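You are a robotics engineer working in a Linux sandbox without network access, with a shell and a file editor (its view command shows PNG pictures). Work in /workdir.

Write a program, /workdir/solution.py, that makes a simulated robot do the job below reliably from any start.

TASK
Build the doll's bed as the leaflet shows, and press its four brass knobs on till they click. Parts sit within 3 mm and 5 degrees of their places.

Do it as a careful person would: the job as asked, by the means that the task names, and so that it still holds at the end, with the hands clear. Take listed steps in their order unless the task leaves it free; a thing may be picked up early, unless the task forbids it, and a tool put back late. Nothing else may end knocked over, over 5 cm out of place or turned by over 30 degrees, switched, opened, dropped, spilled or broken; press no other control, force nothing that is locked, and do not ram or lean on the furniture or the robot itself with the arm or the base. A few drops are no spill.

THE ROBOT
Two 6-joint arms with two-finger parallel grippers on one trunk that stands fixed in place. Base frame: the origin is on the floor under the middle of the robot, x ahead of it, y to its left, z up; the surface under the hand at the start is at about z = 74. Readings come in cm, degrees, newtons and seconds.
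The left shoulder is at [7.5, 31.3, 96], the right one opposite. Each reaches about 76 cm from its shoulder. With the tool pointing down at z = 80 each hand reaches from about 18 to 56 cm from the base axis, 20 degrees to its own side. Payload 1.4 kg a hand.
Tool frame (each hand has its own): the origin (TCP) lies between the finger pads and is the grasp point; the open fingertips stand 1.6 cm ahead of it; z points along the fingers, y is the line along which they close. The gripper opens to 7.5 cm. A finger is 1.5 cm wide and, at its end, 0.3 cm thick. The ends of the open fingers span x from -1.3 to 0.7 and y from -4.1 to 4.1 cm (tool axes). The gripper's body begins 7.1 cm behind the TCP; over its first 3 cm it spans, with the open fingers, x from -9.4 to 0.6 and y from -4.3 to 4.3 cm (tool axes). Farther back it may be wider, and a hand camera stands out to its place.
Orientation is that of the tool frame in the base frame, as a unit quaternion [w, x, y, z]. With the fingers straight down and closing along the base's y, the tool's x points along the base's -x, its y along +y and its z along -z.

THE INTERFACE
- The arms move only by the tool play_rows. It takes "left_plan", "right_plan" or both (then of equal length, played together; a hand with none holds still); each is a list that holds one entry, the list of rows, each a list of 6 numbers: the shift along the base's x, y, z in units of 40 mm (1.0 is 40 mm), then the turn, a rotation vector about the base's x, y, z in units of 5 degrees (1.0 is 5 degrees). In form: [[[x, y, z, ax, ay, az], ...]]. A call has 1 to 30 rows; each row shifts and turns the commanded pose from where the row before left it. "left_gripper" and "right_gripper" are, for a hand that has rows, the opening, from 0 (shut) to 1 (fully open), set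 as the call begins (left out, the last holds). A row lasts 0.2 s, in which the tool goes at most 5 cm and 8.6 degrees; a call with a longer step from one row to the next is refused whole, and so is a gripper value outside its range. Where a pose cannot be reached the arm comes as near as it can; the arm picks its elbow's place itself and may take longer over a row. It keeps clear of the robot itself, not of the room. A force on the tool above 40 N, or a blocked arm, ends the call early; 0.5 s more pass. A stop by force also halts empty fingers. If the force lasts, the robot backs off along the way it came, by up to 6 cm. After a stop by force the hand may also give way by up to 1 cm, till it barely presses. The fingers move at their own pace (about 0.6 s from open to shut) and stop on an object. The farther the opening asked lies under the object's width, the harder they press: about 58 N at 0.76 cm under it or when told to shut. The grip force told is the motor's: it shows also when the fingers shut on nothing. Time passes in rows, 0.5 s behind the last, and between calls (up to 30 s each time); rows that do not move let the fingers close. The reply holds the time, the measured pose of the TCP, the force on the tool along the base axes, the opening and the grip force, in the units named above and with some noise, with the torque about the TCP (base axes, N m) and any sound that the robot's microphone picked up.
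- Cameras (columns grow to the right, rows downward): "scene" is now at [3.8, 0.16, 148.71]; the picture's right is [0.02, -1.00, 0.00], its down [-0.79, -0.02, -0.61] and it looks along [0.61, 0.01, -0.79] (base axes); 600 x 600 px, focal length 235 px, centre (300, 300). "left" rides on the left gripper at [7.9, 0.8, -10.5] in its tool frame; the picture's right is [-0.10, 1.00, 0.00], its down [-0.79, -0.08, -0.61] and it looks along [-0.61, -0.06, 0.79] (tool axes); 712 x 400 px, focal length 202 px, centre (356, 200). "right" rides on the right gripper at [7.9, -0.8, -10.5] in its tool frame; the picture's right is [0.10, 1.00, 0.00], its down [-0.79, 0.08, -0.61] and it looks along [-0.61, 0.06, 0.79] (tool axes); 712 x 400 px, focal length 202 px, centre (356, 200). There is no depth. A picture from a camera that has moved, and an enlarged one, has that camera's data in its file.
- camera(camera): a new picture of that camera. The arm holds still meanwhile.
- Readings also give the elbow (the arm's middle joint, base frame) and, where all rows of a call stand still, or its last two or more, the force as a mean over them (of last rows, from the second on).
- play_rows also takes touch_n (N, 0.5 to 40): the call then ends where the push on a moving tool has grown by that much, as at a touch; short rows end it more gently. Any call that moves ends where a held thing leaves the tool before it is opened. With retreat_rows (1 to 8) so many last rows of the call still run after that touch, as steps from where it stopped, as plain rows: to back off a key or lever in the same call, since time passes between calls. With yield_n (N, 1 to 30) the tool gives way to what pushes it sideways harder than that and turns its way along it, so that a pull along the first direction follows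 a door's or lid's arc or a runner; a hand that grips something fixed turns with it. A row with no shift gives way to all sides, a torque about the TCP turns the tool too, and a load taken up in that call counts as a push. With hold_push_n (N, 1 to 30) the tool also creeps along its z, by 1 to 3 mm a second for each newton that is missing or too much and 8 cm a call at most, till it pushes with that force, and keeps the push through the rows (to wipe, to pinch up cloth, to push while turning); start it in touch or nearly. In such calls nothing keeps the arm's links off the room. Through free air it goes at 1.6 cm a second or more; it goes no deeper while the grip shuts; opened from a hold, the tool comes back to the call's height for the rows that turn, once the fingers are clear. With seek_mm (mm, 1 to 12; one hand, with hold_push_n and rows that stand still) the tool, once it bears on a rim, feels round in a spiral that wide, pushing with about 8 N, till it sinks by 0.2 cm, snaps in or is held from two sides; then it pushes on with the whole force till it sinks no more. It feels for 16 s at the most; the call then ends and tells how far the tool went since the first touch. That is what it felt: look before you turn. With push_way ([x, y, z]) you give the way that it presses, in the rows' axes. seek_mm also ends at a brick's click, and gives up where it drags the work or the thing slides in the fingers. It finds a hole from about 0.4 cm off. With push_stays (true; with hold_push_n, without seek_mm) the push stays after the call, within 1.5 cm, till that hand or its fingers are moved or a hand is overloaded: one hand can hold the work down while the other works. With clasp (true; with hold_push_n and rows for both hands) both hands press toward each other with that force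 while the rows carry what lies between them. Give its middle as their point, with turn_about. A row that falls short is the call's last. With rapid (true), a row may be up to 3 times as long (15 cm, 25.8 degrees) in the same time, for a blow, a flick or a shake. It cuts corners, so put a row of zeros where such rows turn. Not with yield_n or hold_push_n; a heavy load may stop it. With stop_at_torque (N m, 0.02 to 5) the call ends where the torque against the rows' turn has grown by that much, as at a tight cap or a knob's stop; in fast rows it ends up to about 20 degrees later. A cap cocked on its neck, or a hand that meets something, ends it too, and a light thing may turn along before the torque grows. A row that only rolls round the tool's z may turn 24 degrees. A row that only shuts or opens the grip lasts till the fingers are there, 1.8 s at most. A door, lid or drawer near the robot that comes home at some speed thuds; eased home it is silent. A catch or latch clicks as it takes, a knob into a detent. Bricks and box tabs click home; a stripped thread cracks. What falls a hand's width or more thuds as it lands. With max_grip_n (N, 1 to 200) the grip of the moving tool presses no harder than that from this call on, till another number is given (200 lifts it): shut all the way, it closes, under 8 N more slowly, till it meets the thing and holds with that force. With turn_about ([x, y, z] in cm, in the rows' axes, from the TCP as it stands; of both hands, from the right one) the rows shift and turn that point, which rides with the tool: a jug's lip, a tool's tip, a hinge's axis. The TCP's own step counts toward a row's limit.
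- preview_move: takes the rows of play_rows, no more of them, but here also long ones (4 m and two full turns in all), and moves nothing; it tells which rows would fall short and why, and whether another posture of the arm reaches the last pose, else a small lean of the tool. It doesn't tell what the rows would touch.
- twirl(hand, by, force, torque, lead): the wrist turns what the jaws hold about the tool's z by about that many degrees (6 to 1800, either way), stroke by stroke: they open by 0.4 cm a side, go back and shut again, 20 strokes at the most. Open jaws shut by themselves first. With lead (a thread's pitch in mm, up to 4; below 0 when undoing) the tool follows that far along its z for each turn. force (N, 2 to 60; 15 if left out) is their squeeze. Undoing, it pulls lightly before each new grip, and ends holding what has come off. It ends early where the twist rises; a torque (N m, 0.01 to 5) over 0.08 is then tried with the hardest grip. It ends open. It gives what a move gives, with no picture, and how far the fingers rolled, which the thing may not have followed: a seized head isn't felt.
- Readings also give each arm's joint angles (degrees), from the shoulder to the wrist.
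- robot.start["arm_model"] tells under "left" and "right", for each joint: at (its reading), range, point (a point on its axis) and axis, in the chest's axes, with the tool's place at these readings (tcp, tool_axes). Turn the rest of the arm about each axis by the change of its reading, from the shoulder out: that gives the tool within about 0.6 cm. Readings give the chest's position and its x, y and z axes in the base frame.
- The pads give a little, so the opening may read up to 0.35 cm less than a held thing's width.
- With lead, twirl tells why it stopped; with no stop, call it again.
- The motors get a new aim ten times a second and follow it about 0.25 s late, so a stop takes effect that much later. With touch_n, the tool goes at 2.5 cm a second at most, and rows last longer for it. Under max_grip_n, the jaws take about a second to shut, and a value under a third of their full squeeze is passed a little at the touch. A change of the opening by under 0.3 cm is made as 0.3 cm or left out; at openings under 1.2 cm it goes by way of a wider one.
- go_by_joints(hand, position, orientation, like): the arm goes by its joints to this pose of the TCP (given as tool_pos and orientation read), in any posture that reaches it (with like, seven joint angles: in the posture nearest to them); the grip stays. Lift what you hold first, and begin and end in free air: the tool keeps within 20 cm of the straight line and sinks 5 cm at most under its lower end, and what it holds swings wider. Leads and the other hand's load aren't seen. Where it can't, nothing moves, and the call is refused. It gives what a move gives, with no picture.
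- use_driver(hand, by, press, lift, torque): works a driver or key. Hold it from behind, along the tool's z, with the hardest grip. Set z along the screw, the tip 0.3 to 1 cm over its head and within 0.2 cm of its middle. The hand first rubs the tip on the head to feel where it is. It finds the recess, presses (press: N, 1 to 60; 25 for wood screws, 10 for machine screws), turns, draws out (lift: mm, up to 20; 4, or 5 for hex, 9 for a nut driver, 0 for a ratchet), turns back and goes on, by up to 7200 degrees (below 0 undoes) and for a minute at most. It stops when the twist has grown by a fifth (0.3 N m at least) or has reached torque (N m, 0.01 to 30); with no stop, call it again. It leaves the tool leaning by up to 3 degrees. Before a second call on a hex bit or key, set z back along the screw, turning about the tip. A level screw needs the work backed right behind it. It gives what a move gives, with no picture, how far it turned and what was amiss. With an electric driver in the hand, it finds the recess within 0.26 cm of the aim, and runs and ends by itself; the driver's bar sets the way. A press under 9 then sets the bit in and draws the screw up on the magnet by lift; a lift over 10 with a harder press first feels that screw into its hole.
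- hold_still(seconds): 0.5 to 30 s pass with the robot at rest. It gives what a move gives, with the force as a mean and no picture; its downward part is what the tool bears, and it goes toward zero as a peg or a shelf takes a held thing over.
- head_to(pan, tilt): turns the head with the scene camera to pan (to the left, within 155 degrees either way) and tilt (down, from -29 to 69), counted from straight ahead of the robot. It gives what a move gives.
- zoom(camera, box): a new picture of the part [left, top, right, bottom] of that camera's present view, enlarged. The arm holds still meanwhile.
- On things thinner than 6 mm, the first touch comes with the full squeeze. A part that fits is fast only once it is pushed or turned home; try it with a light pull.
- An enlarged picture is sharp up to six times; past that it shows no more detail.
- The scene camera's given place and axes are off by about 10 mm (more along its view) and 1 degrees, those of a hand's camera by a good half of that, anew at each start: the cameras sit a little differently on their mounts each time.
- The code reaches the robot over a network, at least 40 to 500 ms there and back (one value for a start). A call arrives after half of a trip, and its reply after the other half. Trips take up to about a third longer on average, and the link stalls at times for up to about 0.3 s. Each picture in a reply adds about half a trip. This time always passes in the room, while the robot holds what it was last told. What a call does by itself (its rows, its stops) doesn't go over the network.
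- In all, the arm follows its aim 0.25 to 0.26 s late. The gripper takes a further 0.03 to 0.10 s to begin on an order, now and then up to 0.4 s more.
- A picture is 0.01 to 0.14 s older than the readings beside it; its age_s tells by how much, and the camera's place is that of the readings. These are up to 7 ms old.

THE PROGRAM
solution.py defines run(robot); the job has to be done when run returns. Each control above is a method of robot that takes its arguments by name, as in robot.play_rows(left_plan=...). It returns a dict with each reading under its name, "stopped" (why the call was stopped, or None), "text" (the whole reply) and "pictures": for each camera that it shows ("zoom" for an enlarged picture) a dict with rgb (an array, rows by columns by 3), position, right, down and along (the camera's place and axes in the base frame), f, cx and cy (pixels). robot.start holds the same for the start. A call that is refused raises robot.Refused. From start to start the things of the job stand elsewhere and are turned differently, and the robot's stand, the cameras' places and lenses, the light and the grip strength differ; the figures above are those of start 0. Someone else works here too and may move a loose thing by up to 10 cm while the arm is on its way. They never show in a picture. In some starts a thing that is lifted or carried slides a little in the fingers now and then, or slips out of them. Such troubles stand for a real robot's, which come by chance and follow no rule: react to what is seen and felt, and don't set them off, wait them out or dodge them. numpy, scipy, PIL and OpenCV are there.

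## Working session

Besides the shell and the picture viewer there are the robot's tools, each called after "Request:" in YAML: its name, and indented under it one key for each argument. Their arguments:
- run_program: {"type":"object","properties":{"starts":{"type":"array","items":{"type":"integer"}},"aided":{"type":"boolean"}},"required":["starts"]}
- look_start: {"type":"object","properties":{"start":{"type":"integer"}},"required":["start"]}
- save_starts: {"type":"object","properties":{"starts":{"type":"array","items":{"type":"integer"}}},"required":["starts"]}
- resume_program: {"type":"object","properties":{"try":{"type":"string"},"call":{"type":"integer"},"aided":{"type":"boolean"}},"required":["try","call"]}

Start 0 reads:
time: 0.0
left_tool_pos: [23.47, 48.37, 102.49]
left_orientation: [-0.005, -0.008, 1.0, 0.009]
left_contact_force: [0.6, -1.2, 0.4]
left_wrist_torque: [0.0, 0.0, 0.02]
left_width: 7.51
left_grip_force: 0.0
left_joint angles: [-39.5, 3.6, 0.0, 90.8, 85.5, 91.1, -38.5]
left_elbow: [8.81, 32.31, 122.29]
right_tool_pos: [39.89, -30.33, 88.28]
right_orientation: [0.006, -0.009, 1.0, -0.008]
right_contact_force: [0.6, 0.8, -0.1]
right_wrist_torque: [0.0, -0.04, 0.06]
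right_width: 7.51
right_grip_force: 0.0
right_joint angles: [0.0, 26.6, 0.0, 93.8, 58.8, 90.9, -1.0]
right_elbow: [19.8, -30.0, 119.6]
chest position: [-0.01, -0.01, 96.02]
chest axes: [[1.0, 0.0, 0.0], [0.0, 1.0, 0.0], [0.0, 0.0, 1.0]]
head pan, tilt: [1.1, 52.3]
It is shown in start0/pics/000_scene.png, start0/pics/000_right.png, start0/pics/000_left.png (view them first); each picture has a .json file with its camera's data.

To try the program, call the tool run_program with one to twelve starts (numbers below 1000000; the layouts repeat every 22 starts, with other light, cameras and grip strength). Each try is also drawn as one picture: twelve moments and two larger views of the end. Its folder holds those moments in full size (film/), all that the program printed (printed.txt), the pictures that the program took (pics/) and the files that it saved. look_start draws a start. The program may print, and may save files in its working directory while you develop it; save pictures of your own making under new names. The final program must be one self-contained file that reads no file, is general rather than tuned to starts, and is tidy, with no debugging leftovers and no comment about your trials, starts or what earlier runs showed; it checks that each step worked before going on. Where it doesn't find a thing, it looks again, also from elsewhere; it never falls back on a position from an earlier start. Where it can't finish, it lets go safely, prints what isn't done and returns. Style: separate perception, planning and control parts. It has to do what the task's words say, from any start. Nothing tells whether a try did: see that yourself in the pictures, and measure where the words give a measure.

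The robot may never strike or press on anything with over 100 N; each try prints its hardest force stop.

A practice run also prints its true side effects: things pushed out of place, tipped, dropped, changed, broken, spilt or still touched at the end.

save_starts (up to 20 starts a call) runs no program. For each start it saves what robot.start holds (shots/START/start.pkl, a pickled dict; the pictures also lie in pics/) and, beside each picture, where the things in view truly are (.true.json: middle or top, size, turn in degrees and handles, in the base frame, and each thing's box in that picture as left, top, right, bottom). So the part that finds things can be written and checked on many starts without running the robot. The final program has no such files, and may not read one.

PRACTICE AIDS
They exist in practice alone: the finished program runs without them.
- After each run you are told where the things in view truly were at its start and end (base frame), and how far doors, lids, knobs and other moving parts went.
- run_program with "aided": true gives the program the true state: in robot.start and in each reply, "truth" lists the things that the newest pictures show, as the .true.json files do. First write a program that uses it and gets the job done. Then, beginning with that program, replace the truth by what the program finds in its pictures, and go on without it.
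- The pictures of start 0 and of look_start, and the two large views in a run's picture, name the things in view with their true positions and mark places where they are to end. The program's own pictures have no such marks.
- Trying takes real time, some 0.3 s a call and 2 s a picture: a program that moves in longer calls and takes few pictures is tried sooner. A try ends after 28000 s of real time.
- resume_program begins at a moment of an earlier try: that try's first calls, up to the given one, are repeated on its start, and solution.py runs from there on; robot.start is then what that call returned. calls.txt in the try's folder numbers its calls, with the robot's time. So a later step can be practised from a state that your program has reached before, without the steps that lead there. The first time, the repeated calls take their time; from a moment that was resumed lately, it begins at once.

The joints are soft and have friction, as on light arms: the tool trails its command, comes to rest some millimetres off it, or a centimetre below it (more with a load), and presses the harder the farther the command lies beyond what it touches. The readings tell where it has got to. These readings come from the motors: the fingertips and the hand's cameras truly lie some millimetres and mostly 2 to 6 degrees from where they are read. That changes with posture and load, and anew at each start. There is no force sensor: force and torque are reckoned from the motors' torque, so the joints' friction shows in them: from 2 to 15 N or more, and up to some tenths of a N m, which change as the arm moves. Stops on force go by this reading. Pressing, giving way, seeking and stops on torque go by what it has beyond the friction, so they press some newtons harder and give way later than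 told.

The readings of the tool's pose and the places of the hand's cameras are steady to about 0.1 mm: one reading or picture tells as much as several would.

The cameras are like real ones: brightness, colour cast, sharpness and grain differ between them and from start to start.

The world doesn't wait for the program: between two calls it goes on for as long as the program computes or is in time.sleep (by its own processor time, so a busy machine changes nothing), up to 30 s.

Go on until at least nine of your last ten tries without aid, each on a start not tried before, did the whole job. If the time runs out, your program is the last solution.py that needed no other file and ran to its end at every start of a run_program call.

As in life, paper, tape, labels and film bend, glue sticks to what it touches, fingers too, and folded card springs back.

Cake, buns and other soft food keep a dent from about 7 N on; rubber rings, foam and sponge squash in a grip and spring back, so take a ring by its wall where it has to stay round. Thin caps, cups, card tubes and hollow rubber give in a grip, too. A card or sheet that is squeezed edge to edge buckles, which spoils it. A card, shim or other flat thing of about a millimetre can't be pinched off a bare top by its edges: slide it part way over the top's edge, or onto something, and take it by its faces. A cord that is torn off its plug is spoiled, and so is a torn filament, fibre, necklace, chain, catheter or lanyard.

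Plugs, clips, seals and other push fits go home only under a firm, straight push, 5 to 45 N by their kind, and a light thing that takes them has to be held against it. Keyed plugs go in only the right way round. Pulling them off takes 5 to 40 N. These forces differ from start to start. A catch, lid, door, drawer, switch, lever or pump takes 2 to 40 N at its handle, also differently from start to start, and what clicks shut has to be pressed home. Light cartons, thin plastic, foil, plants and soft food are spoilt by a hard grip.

```bash
cd /workdir && ls -laR . | head -50 && cat start0/pics/*.json && nproc && free -g && python3 -V
```

```text
.:
total 16
drwxr-xr-x  4 agent agent 4096 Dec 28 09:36 .
drwxr-xr-x 22 root  root  4096 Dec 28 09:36 ..
drwxr-xr-x  2 agent agent 4096 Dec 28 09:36 pics
drwxr-xr-x  3 agent agent 4096 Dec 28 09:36 start0

./pics:
total 8
drwxr-xr-x 2 agent agent 4096 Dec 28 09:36 .
drwxr-xr-x 4 agent agent 4096 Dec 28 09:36 ..

./start0:
total 12
drwxr-xr-x 3 agent agent 4096 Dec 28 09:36 .
drwxr-xr-x 4 agent agent 4096 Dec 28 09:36 ..
drwxr-xr-x 2 agent agent 4096 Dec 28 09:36 pics

./start0/pics:
total 1404
drwxr-xr-x 2 agent agent   4096 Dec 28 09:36 .
drwxr-xr-x 3 agent agent   4096 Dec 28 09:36 ..
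-rw-r--r-- 1 agent agent    197 Jan  1  1970 000_left.json
-rw-r--r-- 1 agent agent 454410 Jan  1  1970 000_left.png
-rw-r--r-- 1 agent agent    196 Jan  1  1970 000_right.json
-rw-r--r-- 1 agent agent 414018 Jan  1  1970 000_right.png
-rw-r--r-- 1 agent agent    193 Jan  1  1970 000_scene.json
-rw-r--r-- 1 agent agent 544518 Jan  1  1970 000_scene.png
{"position": [15.68, 48.84, 112.98], "right": [0.0834, 0.9964, 0.0164], "down": [0.7944, -0.0765, 0.6026], "along": [0.6016, -0.0372, -0.7979], "f": 201.5, "cx": 356.0, "cy": 200.0, "age_s": 0.046}{"position": [31.9, -31.04, 98.62], "right": [-0.1119, 0.9936, -0.0177], "down": [0.7777, 0.0987, 0.6209], "along": [0.6187, 0.0558, -0.7837], "f": 201.5, "cx": 356.0, "cy": 200.0, "age_s": 0.023}{"position": [3.8, 0.16, 148.71], "right": [0.0193, -0.9998, 0.0], "down": [-0.7912, -0.0153, -0.6113], "along": [0.6112, 0.0118, -0.7914], "f": 234.7, "cx": 300.0, "cy": 300.0, "age_s": 0.037}2
               total        used        free      shared  buff/cache   available
Mem:               3           0           3           0           0           3
Swap:              0           0           0
Python 3.13.15
```

View /workdir/start0/pics/000_scene.png

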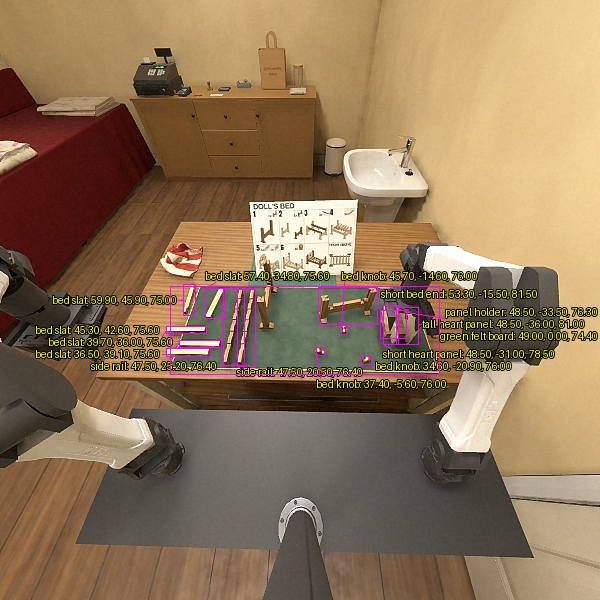

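View /workdir/start0/pics/000_right.png

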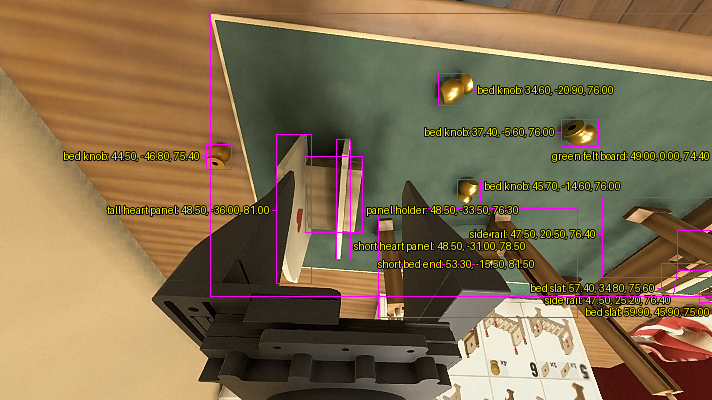

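View /workdir/start0/pics/000_left.png

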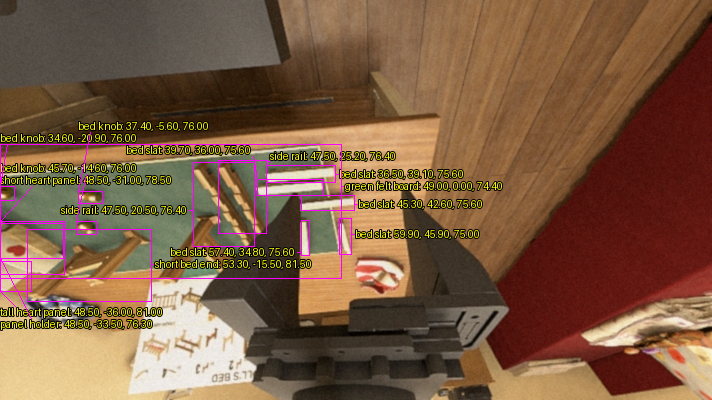

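Request:
save_starts:
  starts: [0,1,2,3,4,5,6,7,8,9,10,11,12,13,14,15,16,17,18,19]

```text
shots/0: start.pkl, pics/000_scene.true.json, pics/000_right.true.json, pics/000_left.true.json
shots/1: start.pkl, pics/000_scene.true.json, pics/000_right.true.json, pics/000_left.true.json
shots/2: start.pkl, pics/000_scene.true.json, pics/000_right.true.json, pics/000_left.true.json
shots/3: start.pkl, pics/000_scene.true.json, pics/000_right.true.json, pics/000_left.true.json
shots/4: start.pkl, pics/000_scene.true.json, pics/000_right.true.json, pics/000_left.true.json
shots/5: start.pkl, pics/000_scene.true.json, pics/000_right.true.json, pics/000_left.true.json
shots/6: start.pkl, pics/000_scene.true.json, pics/000_right.true.json, pics/000_left.true.json
shots/7: start.pkl, pics/000_scene.true.json, pics/000_right.true.json, pics/000_left.true.json
shots/8: start.pkl, pics/000_scene.true.json, pics/000_right.true.json, pics/000_left.true.json
shots/9: start.pkl, pics/000_scene.true.json, pics/000_right.true.json, pics/000_left.true.json
shots/10: start.pkl, pics/000_scene.true.json, pics/000_right.true.json, pics/000_left.true.json
shots/11: start.pkl, pics/000_scene.true.json, pics/000_right.true.json, pics/000_left.true.json
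shots/12: start.pkl, pics/000_scene.true.json, pics/000_right.true.json, pics/000_left.true.json
shots/13: start.pkl, pics/000_scene.true.json, pics/000_right.true.json, pics/000_left.true.json
shots/14: start.pkl, pics/000_scene.true.json, pics/000_right.true.json, pics/000_left.true.json
shots/15: start.pkl, pics/000_scene.true.json, pics/000_right.true.json, pics/000_left.true.json
shots/16: start.pkl, pics/000_scene.true.json, pics/000_right.true.json, pics/000_left.true.json
shots/17: start.pkl, pics/000_scene.true.json, pics/000_right.true.json, pics/000_left.true.json
shots/18: start.pkl, pics/000_scene.true.json, pics/000_right.true.json, pics/000_left.true.json
shots/19: start.pkl, pics/000_scene.true.json, pics/000_right.true.json, pics/000_left.true.json
```

```bash
cd /workdir && cat > solution.py <<'E'
import numpy as np, pickle
from PIL import Image
def run(robot):
    print(robot.start.keys())
    print(robot.start.get('arm_model'))
    print(robot.start.get('truth'))
    for i,b in enumerate([[245,195,365,280],[245,205,305,245],[300,205,360,245],[245,240,305,280],[300,240,360,280],[160,270,290,390],[240,250,370,380],[320,270,440,390]]):
        r=robot.zoom(camera='scene',box=b)
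        p=r['pictures']['zoom']
        print(p['rgb'].shape,{k:v for k,v in p.items() if k!='rgb'})
        print(r['text'])
E
```

```text
(no output)
```

Request:
run_program:
  starts: [0]
  aided: true

```text
start 0: the program ran to its end; ended at 1 s after 8 calls; force stops 0; side effects: none; picture: runs/002_start0/film.png
truly, at the start (base frame, cm): short bed end middle [53.3, -15.5, 81.5], turned 13.0 degrees; side rail middle [47.5, 20.5, 76.4], turned 0.0 degrees; side rail middle [47.5, 25.2, 76.4], turned 0.0 degrees; bed slat middle [36.5, 39.1, 75.6], turned -90.0 degrees; bed slat middle [39.7, 36.0, 75.6], turned -90.0 degrees; bed slat middle [45.3, 42.6, 75.6], turned -89.0 degrees; bed slat middle [57.4, 34.8, 75.6], turned -9.0 degrees; bed slat middle [59.9, 45.9, 75.0], turned -176.0 degrees; tall heart panel middle [48.5, -36.0, 81.0], turned -90.0 degrees; short heart panel middle [48.5, -31.0, 78.5], turned -90.0 degrees; bed knob middle [45.7, -14.6, 76.0], turned -1.0 degrees; bed knob middle [34.6, -20.9, 76.0], turned 122.0 degrees; bed knob middle [37.4, -5.6, 76.0], turned -112.0 degrees; bed knob middle [44.5, -46.8, 75.4], turned -81.0 degrees; panel holder middle [48.5, -33.5, 76.3], turned -90.0 degrees; green felt board middle [49.0, 0.0, 74.4], turned -90.0 degrees
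truly, at the end (base frame, cm): short bed end middle [53.3, -15.5, 81.5], turned 13.0 degrees; side rail middle [47.5, 20.5, 76.4], turned 0.0 degrees; side rail middle [47.5, 25.2, 76.4], turned 0.0 degrees; bed slat middle [36.5, 39.1, 75.6], turned -90.0 degrees; bed slat middle [39.7, 36.0, 75.6], turned -90.0 degrees; bed slat middle [45.3, 42.6, 75.6], turned -89.0 degrees; bed slat middle [57.4, 34.8, 75.6], turned -9.0 degrees; bed slat middle [59.9, 45.9, 75.0], turned -176.0 degrees; tall heart panel middle [48.5, -36.0, 81.0], turned -90.0 degrees; short heart panel middle [48.5, -31.0, 78.5], turned -90.0 degrees; bed knob middle [45.7, -14.6, 76.0], turned -1.0 degrees; bed knob middle [34.6, -20.9, 76.0], turned 122.0 degrees; bed knob middle [37.4, -5.6, 76.0], turned -112.0 degrees; bed knob middle [44.5, -46.8, 75.4], turned -81.0 degrees; panel holder middle [48.5, -33.5, 76.3], turned -90.0 degrees; green felt board middle [49.0, 0.0, 74.4], turned -90.0 degrees
{'name': 'green felt board', 'centre': [49.0, 0.0, 74.4], 'size': [88.0, 36.0, 0.9], 'yaw': -90.0, 'tilt': 0, 'foot_top_z': [74.0, 74.9]}]
(600, 600, 3) {'position': array([  3.8 ,   0.16, 148.71]), 'right': array([ 0.0193, -0.9998,  0.    ]), 'down': array([-0.7912, -0.0153, -0.6113]), 'along': array([ 0.6112,  0.0118, -0.7914]), 'f': 1173.6, 'cx': 275.0, 'cy': 612.5, 'age_s': 0.05}
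5.00 times; it has an f, cx and cy of its own
(600, 600, 3) {'position': array([  3.8 ,   0.16, 148.71]), 'right': array([ 0.0193, -0.9998,  0.    ]), 'down': array([-0.7912, -0.0153, -0.6113]), 'along': array([ 0.6112,  0.0118, -0.7914]), 'f': 2347.1, 'cx': 550.0, 'cy': 1050.0, 'age_s': 0.033}
10.00 times; it has an f, cx and cy of its own
(600, 600, 3) {'position': array([  3.8 ,   0.16, 148.71]), 'right': array([ 0.0193, -0.9998,  0.    ]), 'down': array([-0.7912, -0.0153, -0.6113]), 'along': array([ 0.6112,  0.0118, -0.7914]), 'f': 2347.1, 'cx': 0.0, 'cy': 1050.0, 'age_s': 0.04}
10.00 times; it has an f, cx and cy of its own
(600, 600, 3) {'position': array([  3.8 ,   0.16, 148.71]), 'right': array([ 0.0193, -0.9998,  0.    ]), 'down': array([-0.7912, -0.0153, -0.6113]), 'along': array([ 0.6112,  0.0118, -0.7914]), 'f': 2347.1, 'cx': 550.0, 'cy': 700.0, 'age_s': 0.033}
10.00 times; it has an f, cx and cy of its own
(600, 600, 3) {'position': array([  3.8 ,   0.16, 148.71]), 'right': array([ 0.0193, -0.9998,  0.    ]), 'down': array([-0.7912, -0.0153, -0.6113]), 'along': array([ 0.6112,  0.0118, -0.7914]), 'f': 2347.1, 'cx': 0.0, 'cy': 700.0, 'age_s': 0.049}
10.00 times; it has an f, cx and cy of its own
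(600, 600, 3) {'position': array([  3.8 ,   0.16, 148.71]), 'right': array([ 0.0193, -0.9998,  0.    ]), 'down': array([-0.7912, -0.0153, -0.6113]), 'along': array([ 0.6112,  0.0118, -0.7914]), 'f': 1083.3, 'cx': 646.2, 'cy': 161.5, 'age_s': 0.043}
4.62 times; it has an f, cx and cy of its own
(600, 600, 3) {'position': array([  3.8 ,   0.16, 148.71]), 'right': array([ 0.0193, -0.9998,  0.    ]), 'down': array([-0.7912, -0.0153, -0.6113]), 'along': array([ 0.6112,  0.0118, -0.7914]), 'f': 1083.3, 'cx': 276.9, 'cy': 230.8, 'age_s': 0.049}
4.62 times; it has an f, cx and cy of its own
(600, 600, 3) {'position': array([  3.8 ,   0.16, 148.71]), 'right': array([ 0.0193, -0.9998,  0.    ]), 'down': array([-0.7912, -0.0153, -0.6113]), 'along': array([ 0.6112,  0.0118, -0.7914]), 'f': 1173.6, 'cx': -100.0, 'cy': 150.0, 'age_s': 0.042}
5.00 times; it has an f, cx and cy of its own
```

```bash
cd /workdir && ls -R runs | head -60; cat runs/002_start0/printed.txt | head -c 9000; cat shots/0/pics/000_scene.true.json
```

```text
runs:
002_start0

runs/002_start0:
calls.txt
film
film.png
pics
printed.txt
solution.py

runs/002_start0/film:
00_0s.png
01_0s.png
02_0s.png
03_0s.png
04_0s.png
05_0s.png
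06_1s.png
07_1s.png
08_1s.png
09_1s.png
10_1s.png
11_1s.png

runs/002_start0/pics:
000_left.json
000_left.png
000_right.json
000_right.png
000_scene.json
000_scene.png
001_zoom.json
001_zoom.png
002_zoom.json
002_zoom.png
003_zoom.json
003_zoom.png
004_zoom.json
004_zoom.png
005_zoom.json
005_zoom.png
006_zoom.json
006_zoom.png
007_zoom.json
007_zoom.png
008_zoom.json
008_zoom.png
dict_keys(['stopped', 'text', 'time', 'left_tool_pos', 'left_orientation', 'left_contact_force', 'left_wrist_torque', 'left_width', 'left_grip_force', 'left_joint angles', 'left_elbow', 'right_tool_pos', 'right_orientation', 'right_contact_force', 'right_wrist_torque', 'right_width', 'right_grip_force', 'right_joint angles', 'right_elbow', 'chest position', 'chest axes', 'head pan, tilt', 'truth', 'pictures', 'arm_model'])
{'left': {'at': [-39.48, 3.6, 0.0, 90.76, 85.49, 91.14, -38.55], 'range': [[-148.0, 173.0], [-88.0, 118.0], [0.0, 0.0], [2.0, 175.0], [-88.0, 88.0], [2.0, 178.0], [-118.0, 118.0]], 'point': [[6.0, 30.0, -4.09], [7.55, 31.27, 0.0], [7.55, 31.27, 0.0], [8.83, 32.32, 26.35], [28.03, 48.15, 30.47], [31.1, 50.67, 23.08], [28.01, 48.22, 19.54]], 'axis': [[0.0, 0.0, -1.0], [-0.6358, 0.7719, 0.0], [0.0, 0.0, 0.0], [-0.6358, 0.7719, 0.0], [-0.6358, 0.7719, 0.0], [0.7719, 0.6358, 0.0026], [0.0106, -0.017, 0.9998]], 'slides': [False, False, False, False, False, False, False], 'tcp': [23.47, 48.37, 6.49], 'tool_axes': [[-0.9998, -0.0163, 0.0104], [-0.0161, 0.9997, 0.0172], [-0.0106, 0.017, -0.9998]]}, 'right': {'at': [0.02, 26.59, 0.0, 93.84, 58.83, 90.93, -0.95], 'range': [[-148.0, 173.0], [-88.0, 118.0], [0.0, 0.0], [2.0, 175.0], [-88.0, 88.0], [2.0, 178.0], [-118.0, 118.0]], 'point': [[6.0, -30.0, -4.09], [8.0, -30.0, 0.0], [8.0, -30.0, 0.0], [19.82, -29.99, 23.61], [43.98, -29.99, 16.37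], [48.02, -29.99, 9.03], [44.12, -30.05, 5.44]], 'axis': [[0.0, 0.0, 1.0], [-0.0003, 1.0, 0.0], [0.0, 0.0, 0.0], [-0.0003, 1.0, 0.0], [-0.0003, 1.0, 0.0], [-0.9999, -0.0003, -0.0129], [0.0129, -0.0163, -0.9998]], 'slides': [False, False, False, False, False, False, False], 'tcp': [39.89, -30.33, -7.71], 'tool_axes': [[-0.9998, -0.0169, -0.0126], [-0.0167, 0.9997, -0.0165], [0.0129, -0.0163, -0.9998]]}}
[{'name': 'short bed end', 'centre': [53.3, -15.5, 81.5], 'size': [5.2, 19.2, 13.3], 'yaw': 13.0, 'tilt': 0, 'foot_top_z': [74.9, 88.2]}, {'name': 'side rail', 'centre': [47.5, 20.5, 76.4], 'size': [30.4, 1.2, 3.0], 'yaw': 0.0, 'tilt': 0, 'foot_top_z': [74.9, 77.9]}, {'name': 'side rail', 'centre': [47.5, 25.2, 76.4], 'size': [30.4, 1.2, 3.0], 'yaw': 0.0, 'tilt': 0, 'foot_top_z': [74.9, 77.9]}, {'name': 'bed slat', 'centre': [36.5, 39.1, 75.6], 'size': [14.0, 2.0, 1.5], 'yaw': -90.0, 'tilt': 0, 'foot_top_z': [74.9, 76.4]}, {'name': 'bed slat', 'centre': [39.7, 36.0, 75.6], 'size': [14.0, 2.0, 1.5], 'yaw': -90.0, 'tilt': 0, 'foot_top_z': [74.9, 76.4]}, {'name': 'bed slat', 'centre': [45.3, 42.6, 75.6], 'size': [14.0, 2.0, 1.5], 'yaw': -89.0, 'tilt': 0, 'foot_top_z': [74.9, 76.4]}, {'name': 'bed slat', 'centre': [57.4, 34.8, 75.6], 'size': [14.0, 2.0, 1.5], 'yaw': -9.0, 'tilt': 0, 'foot_top_z': [74.9, 76.4]}, {'name': 'bed slat', 'centre': [59.9, 45.9, 75.0], 'size': [14.0, 2.0, 1.5], 'yaw': -176.0, 'tilt': 90, 'foot_top_z': [74.0, 76.0]}, {'name': 'tall heart panel', 'centre': [48.5, -36.0, 81.0], 'size': [0.6, 15.8, 11.1], 'yaw': -90.0, 'tilt': 0, 'foot_top_z': [75.5, 86.6]}, {'name': 'short heart panel', 'centre': [48.5, -31.0, 78.5], 'size': [0.6, 15.8, 6.1], 'yaw': -90.0, 'tilt': 0, 'foot_top_z': [75.5, 81.6]}, {'name': 'bed knob', 'centre': [45.7, -14.6, 76.0], 'size':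 [2.2, 2.2, 2.8], 'yaw': -1.0, 'tilt': 90, 'foot_top_z': [74.9, 77.1]}, {'name': 'bed knob', 'centre': [34.6, -20.9, 76.0], 'size': [2.2, 2.2, 2.8], 'yaw': 122.0, 'tilt': 90, 'foot_top_z': [74.9, 77.1]}, {'name': 'bed knob', 'centre': [37.4, -5.6, 76.0], 'size': [2.2, 2.2, 2.8], 'yaw': -112.0, 'tilt': 90, 'foot_top_z': [74.9, 77.1]}, {'name': 'bed knob', 'centre': [44.5, -46.8, 75.4], 'size': [2.2, 2.2, 2.8], 'yaw': -81.0, 'tilt': 162, 'foot_top_z': [73.7, 77.1]}, {'name': 'panel holder', 'centre': [48.5, -33.5, 76.3], 'size': [9.0, 10.0, 2.8], 'yaw': -90.0, 'tilt': 0, 'foot_top_z': [74.9, 77.7]}, {'name': 'green felt board', 'centre': [49.0, 0.0, 74.4], 'size': [88.0, 36.0, 0.9], 'yaw': -90.0, 'tilt': 0, 'foot_top_z': [74.0, 74.9]}]
(600, 600, 3) {'position': array([  3.8 ,   0.16, 148.71]), 'right': array([ 0.0193, -0.9998,  0.    ]), 'down': array([-0.7912, -0.0153, -0.6113]), 'along': array([ 0.6112,  0.0118, -0.7914]), 'f': 1173.6, 'cx': 275.0, 'cy': 612.5, 'age_s': 0.05}
5.00 times; it has an f, cx and cy of its own
(600, 600, 3) {'position': array([  3.8 ,   0.16, 148.71]), 'right': array([ 0.0193, -0.9998,  0.    ]), 'down': array([-0.7912, -0.0153, -0.6113]), 'along': array([ 0.6112,  0.0118, -0.7914]), 'f': 2347.1, 'cx': 550.0, 'cy': 1050.0, 'age_s': 0.033}
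10.00 times; it has an f, cx and cy of its own
(600, 600, 3) {'position': array([  3.8 ,   0.16, 148.71]), 'right': array([ 0.0193, -0.9998,  0.    ]), 'down': array([-0.7912, -0.0153, -0.6113]), 'along': array([ 0.6112,  0.0118, -0.7914]), 'f': 2347.1, 'cx': 0.0, 'cy': 1050.0, 'age_s': 0.04}
10.00 times; it has an f, cx and cy of its own
(600, 600, 3) {'position': array([  3.8 ,   0.16, 148.71]), 'right': array([ 0.0193, -0.9998,  0.    ]), 'down': array([-0.7912, -0.0153, -0.6113]), 'along': array([ 0.6112,  0.0118, -0.7914]), 'f': 2347.1, 'cx': 550.0, 'cy': 700.0, 'age_s': 0.033}
10.00 times; it has an f, cx and cy of its own
(600, 600, 3) {'position': array([  3.8 ,   0.16, 148.71]), 'right': array([ 0.0193, -0.9998,  0.    ]), 'down': array([-0.7912, -0.0153, -0.6113]), 'along': array([ 0.6112,  0.0118, -0.7914]), 'f': 2347.1, 'cx': 0.0, 'cy': 700.0, 'age_s': 0.049}
10.00 times; it has an f, cx and cy of its own
(600, 600, 3) {'position': array([  3.8 ,   0.16, 148.71]), 'right': array([ 0.0193, -0.9998,  0.    ]), 'down': array([-0.7912, -0.0153, -0.6113]), 'along': array([ 0.6112,  0.0118, -0.7914]), 'f': 1083.3, 'cx': 646.2, 'cy': 161.5, 'age_s': 0.043}
4.62 times; it has an f, cx and cy of its own
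(600, 600, 3) {'position': array([  3.8 ,   0.16, 148.71]), 'right': array([ 0.0193, -0.9998,  0.    ]), 'down': array([-0.7912, -0.0153, -0.6113]), 'along': array([ 0.6112,  0.0118, -0.7914]), 'f': 1083.3, 'cx': 276.9, 'cy': 230.8, 'age_s': 0.049}
4.62 times; it has an f, cx and cy of its own
(600, 600, 3) {'position': array([  3.8 ,   0.16, 148.71]), 'right': array([ 0.0193, -0.9998,  0.    ]), 'down': array([-0.7912, -0.0153, -0.6113]), 'along': array([ 0.6112,  0.0118, -0.7914]), 'f': 1173.6, 'cx': -100.0, 'cy': 150.0, 'age_s': 0.042}
5.00 times; it has an f, cx and cy of its own
{"time_s": 0.0, "things": [{"name": "short bed end", "centre": [53.3, -15.5, 81.5], "size": [5.2, 19.2, 13.3], "yaw": 13.0, "tilt": 0, "foot_top_z": [74.9, 88.2], "box": [318, 287, 377, 324]}, {"name": "side rail", "centre": [47.5, 20.5, 76.4], "size": [30.4, 1.2, 3.0], "yaw": 0.0, "tilt": 0, "foot_top_z": [74.9, 77.9], "box": [237, 289, 255, 366]}, {"name": "side rail", "centre": [47.5, 25.2, 76.4], "size": [30.4, 1.2, 3.0], "yaw": 0.0, "tilt": 0, "foot_top_z": [74.9, 77.9], "box": [223, 289, 244, 365]}, {"name": "bed slat", "centre": [36.5, 39.1, 75.6], "size": [14.0, 2.0, 1.5], "yaw": -90.0, "tilt": 0, "foot_top_z": [74.9, 76.4], "box": [166, 348, 210, 356]}, {"name": "bed slat", "centre": [39.7, 36.0, 75.6], "size": [14.0, 2.0, 1.5], "yaw": -90.0, "tilt": 0, "foot_top_z": [74.9, 76.4], "box": [179, 340, 221, 347]}, {"name": "bed slat", "centre": [45.3, 42.6, 75.6], "size": [14.0, 2.0, 1.5], "yaw": -89.0, "tilt": 0, "foot_top_z": [74.9, 76.4], "box": [166, 326, 206, 333]}, {"name": "bed slat", "centre": [57.4, 34.8, 75.6], "size": [14.0, 2.0, 1.5], "yaw": -9.0, "tilt": 0, "foot_top_z": [74.9, 76.4], "box": [205, 288, 225, 318]}, {"name": "bed slat", "centre": [59.9, 45.9, 75.0], "size": [14.0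, 2.0, 1.5], "yaw": -176.0, "tilt": 90, "foot_top_z": [74.0, 76.0], "box": [183, 284, 195, 315]}, {"name": "tall heart panel", "centre": [48.5, -36.0, 81.0], "size": [0.6, 15.8, 11.1], "yaw": -90.0, "tilt": 0, "foot_top_z": [75.5, 86.6], "box": [396, 307, 418, 344]}, {"name": "short heart panel", "centre": [48.5, -31.0, 78.5], "size": [0.6, 15.8, 6.1], "yaw": -90.0, "tilt": 0, "foot_top_z": [75.5, 81.6], "box": [383, 305, 398, 344]}, {"name": "bed knob", "centre": [45.7, -14.6, 76.0], "size": [2.2, 2.2, 2.8], "yaw": -1.0, "tilt": 90, "foot_top_z": [74.9, 77.1], "box": [341, 325, 347, 334]}, {"name": "bed knob", "centre": [34.6, -20.9, 76.0], "size": [2.2, 2.2, 2.8], "yaw": 122.0, "tilt": 90, "foot_top_z": [74.9, 77.1], "box": [361, 356, 371, 364]}, {"name": "bed knob", "centre": [37.4, -5.6, 76.0], "size": [2.2, 2.2, 2.8], "yaw": -112.0, "tilt": 90, "foot_top_z": [74.9, 77.1], "box": [316, 347, 324, 355]}, {"name": "bed knob", "centre": [44.5, -46.8, 75.4], "size": [2.2, 2.2, 2.8], "yaw": -81.0, "tilt": 162, "foot_top_z": [73.7, 77.1]}, {"name": "panel holder", "centre": [48.5, -33.5, 76.3], "size": [9.0, 10.0, 2.8], "yaw": -90.0, "tilt": 0, "foot_top_z": [74.9, 77.7], "box": [380, 310, 406, 338]}, {"name": "green felt board", "centre": [49.0, 0.0, 74.4], "size": [88.0, 36.0, 0.9], "yaw": -90.0, "tilt": 0, "foot_top_z": [74.0, 74.9], "box": [170, 286, 439, 374]}]}
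```

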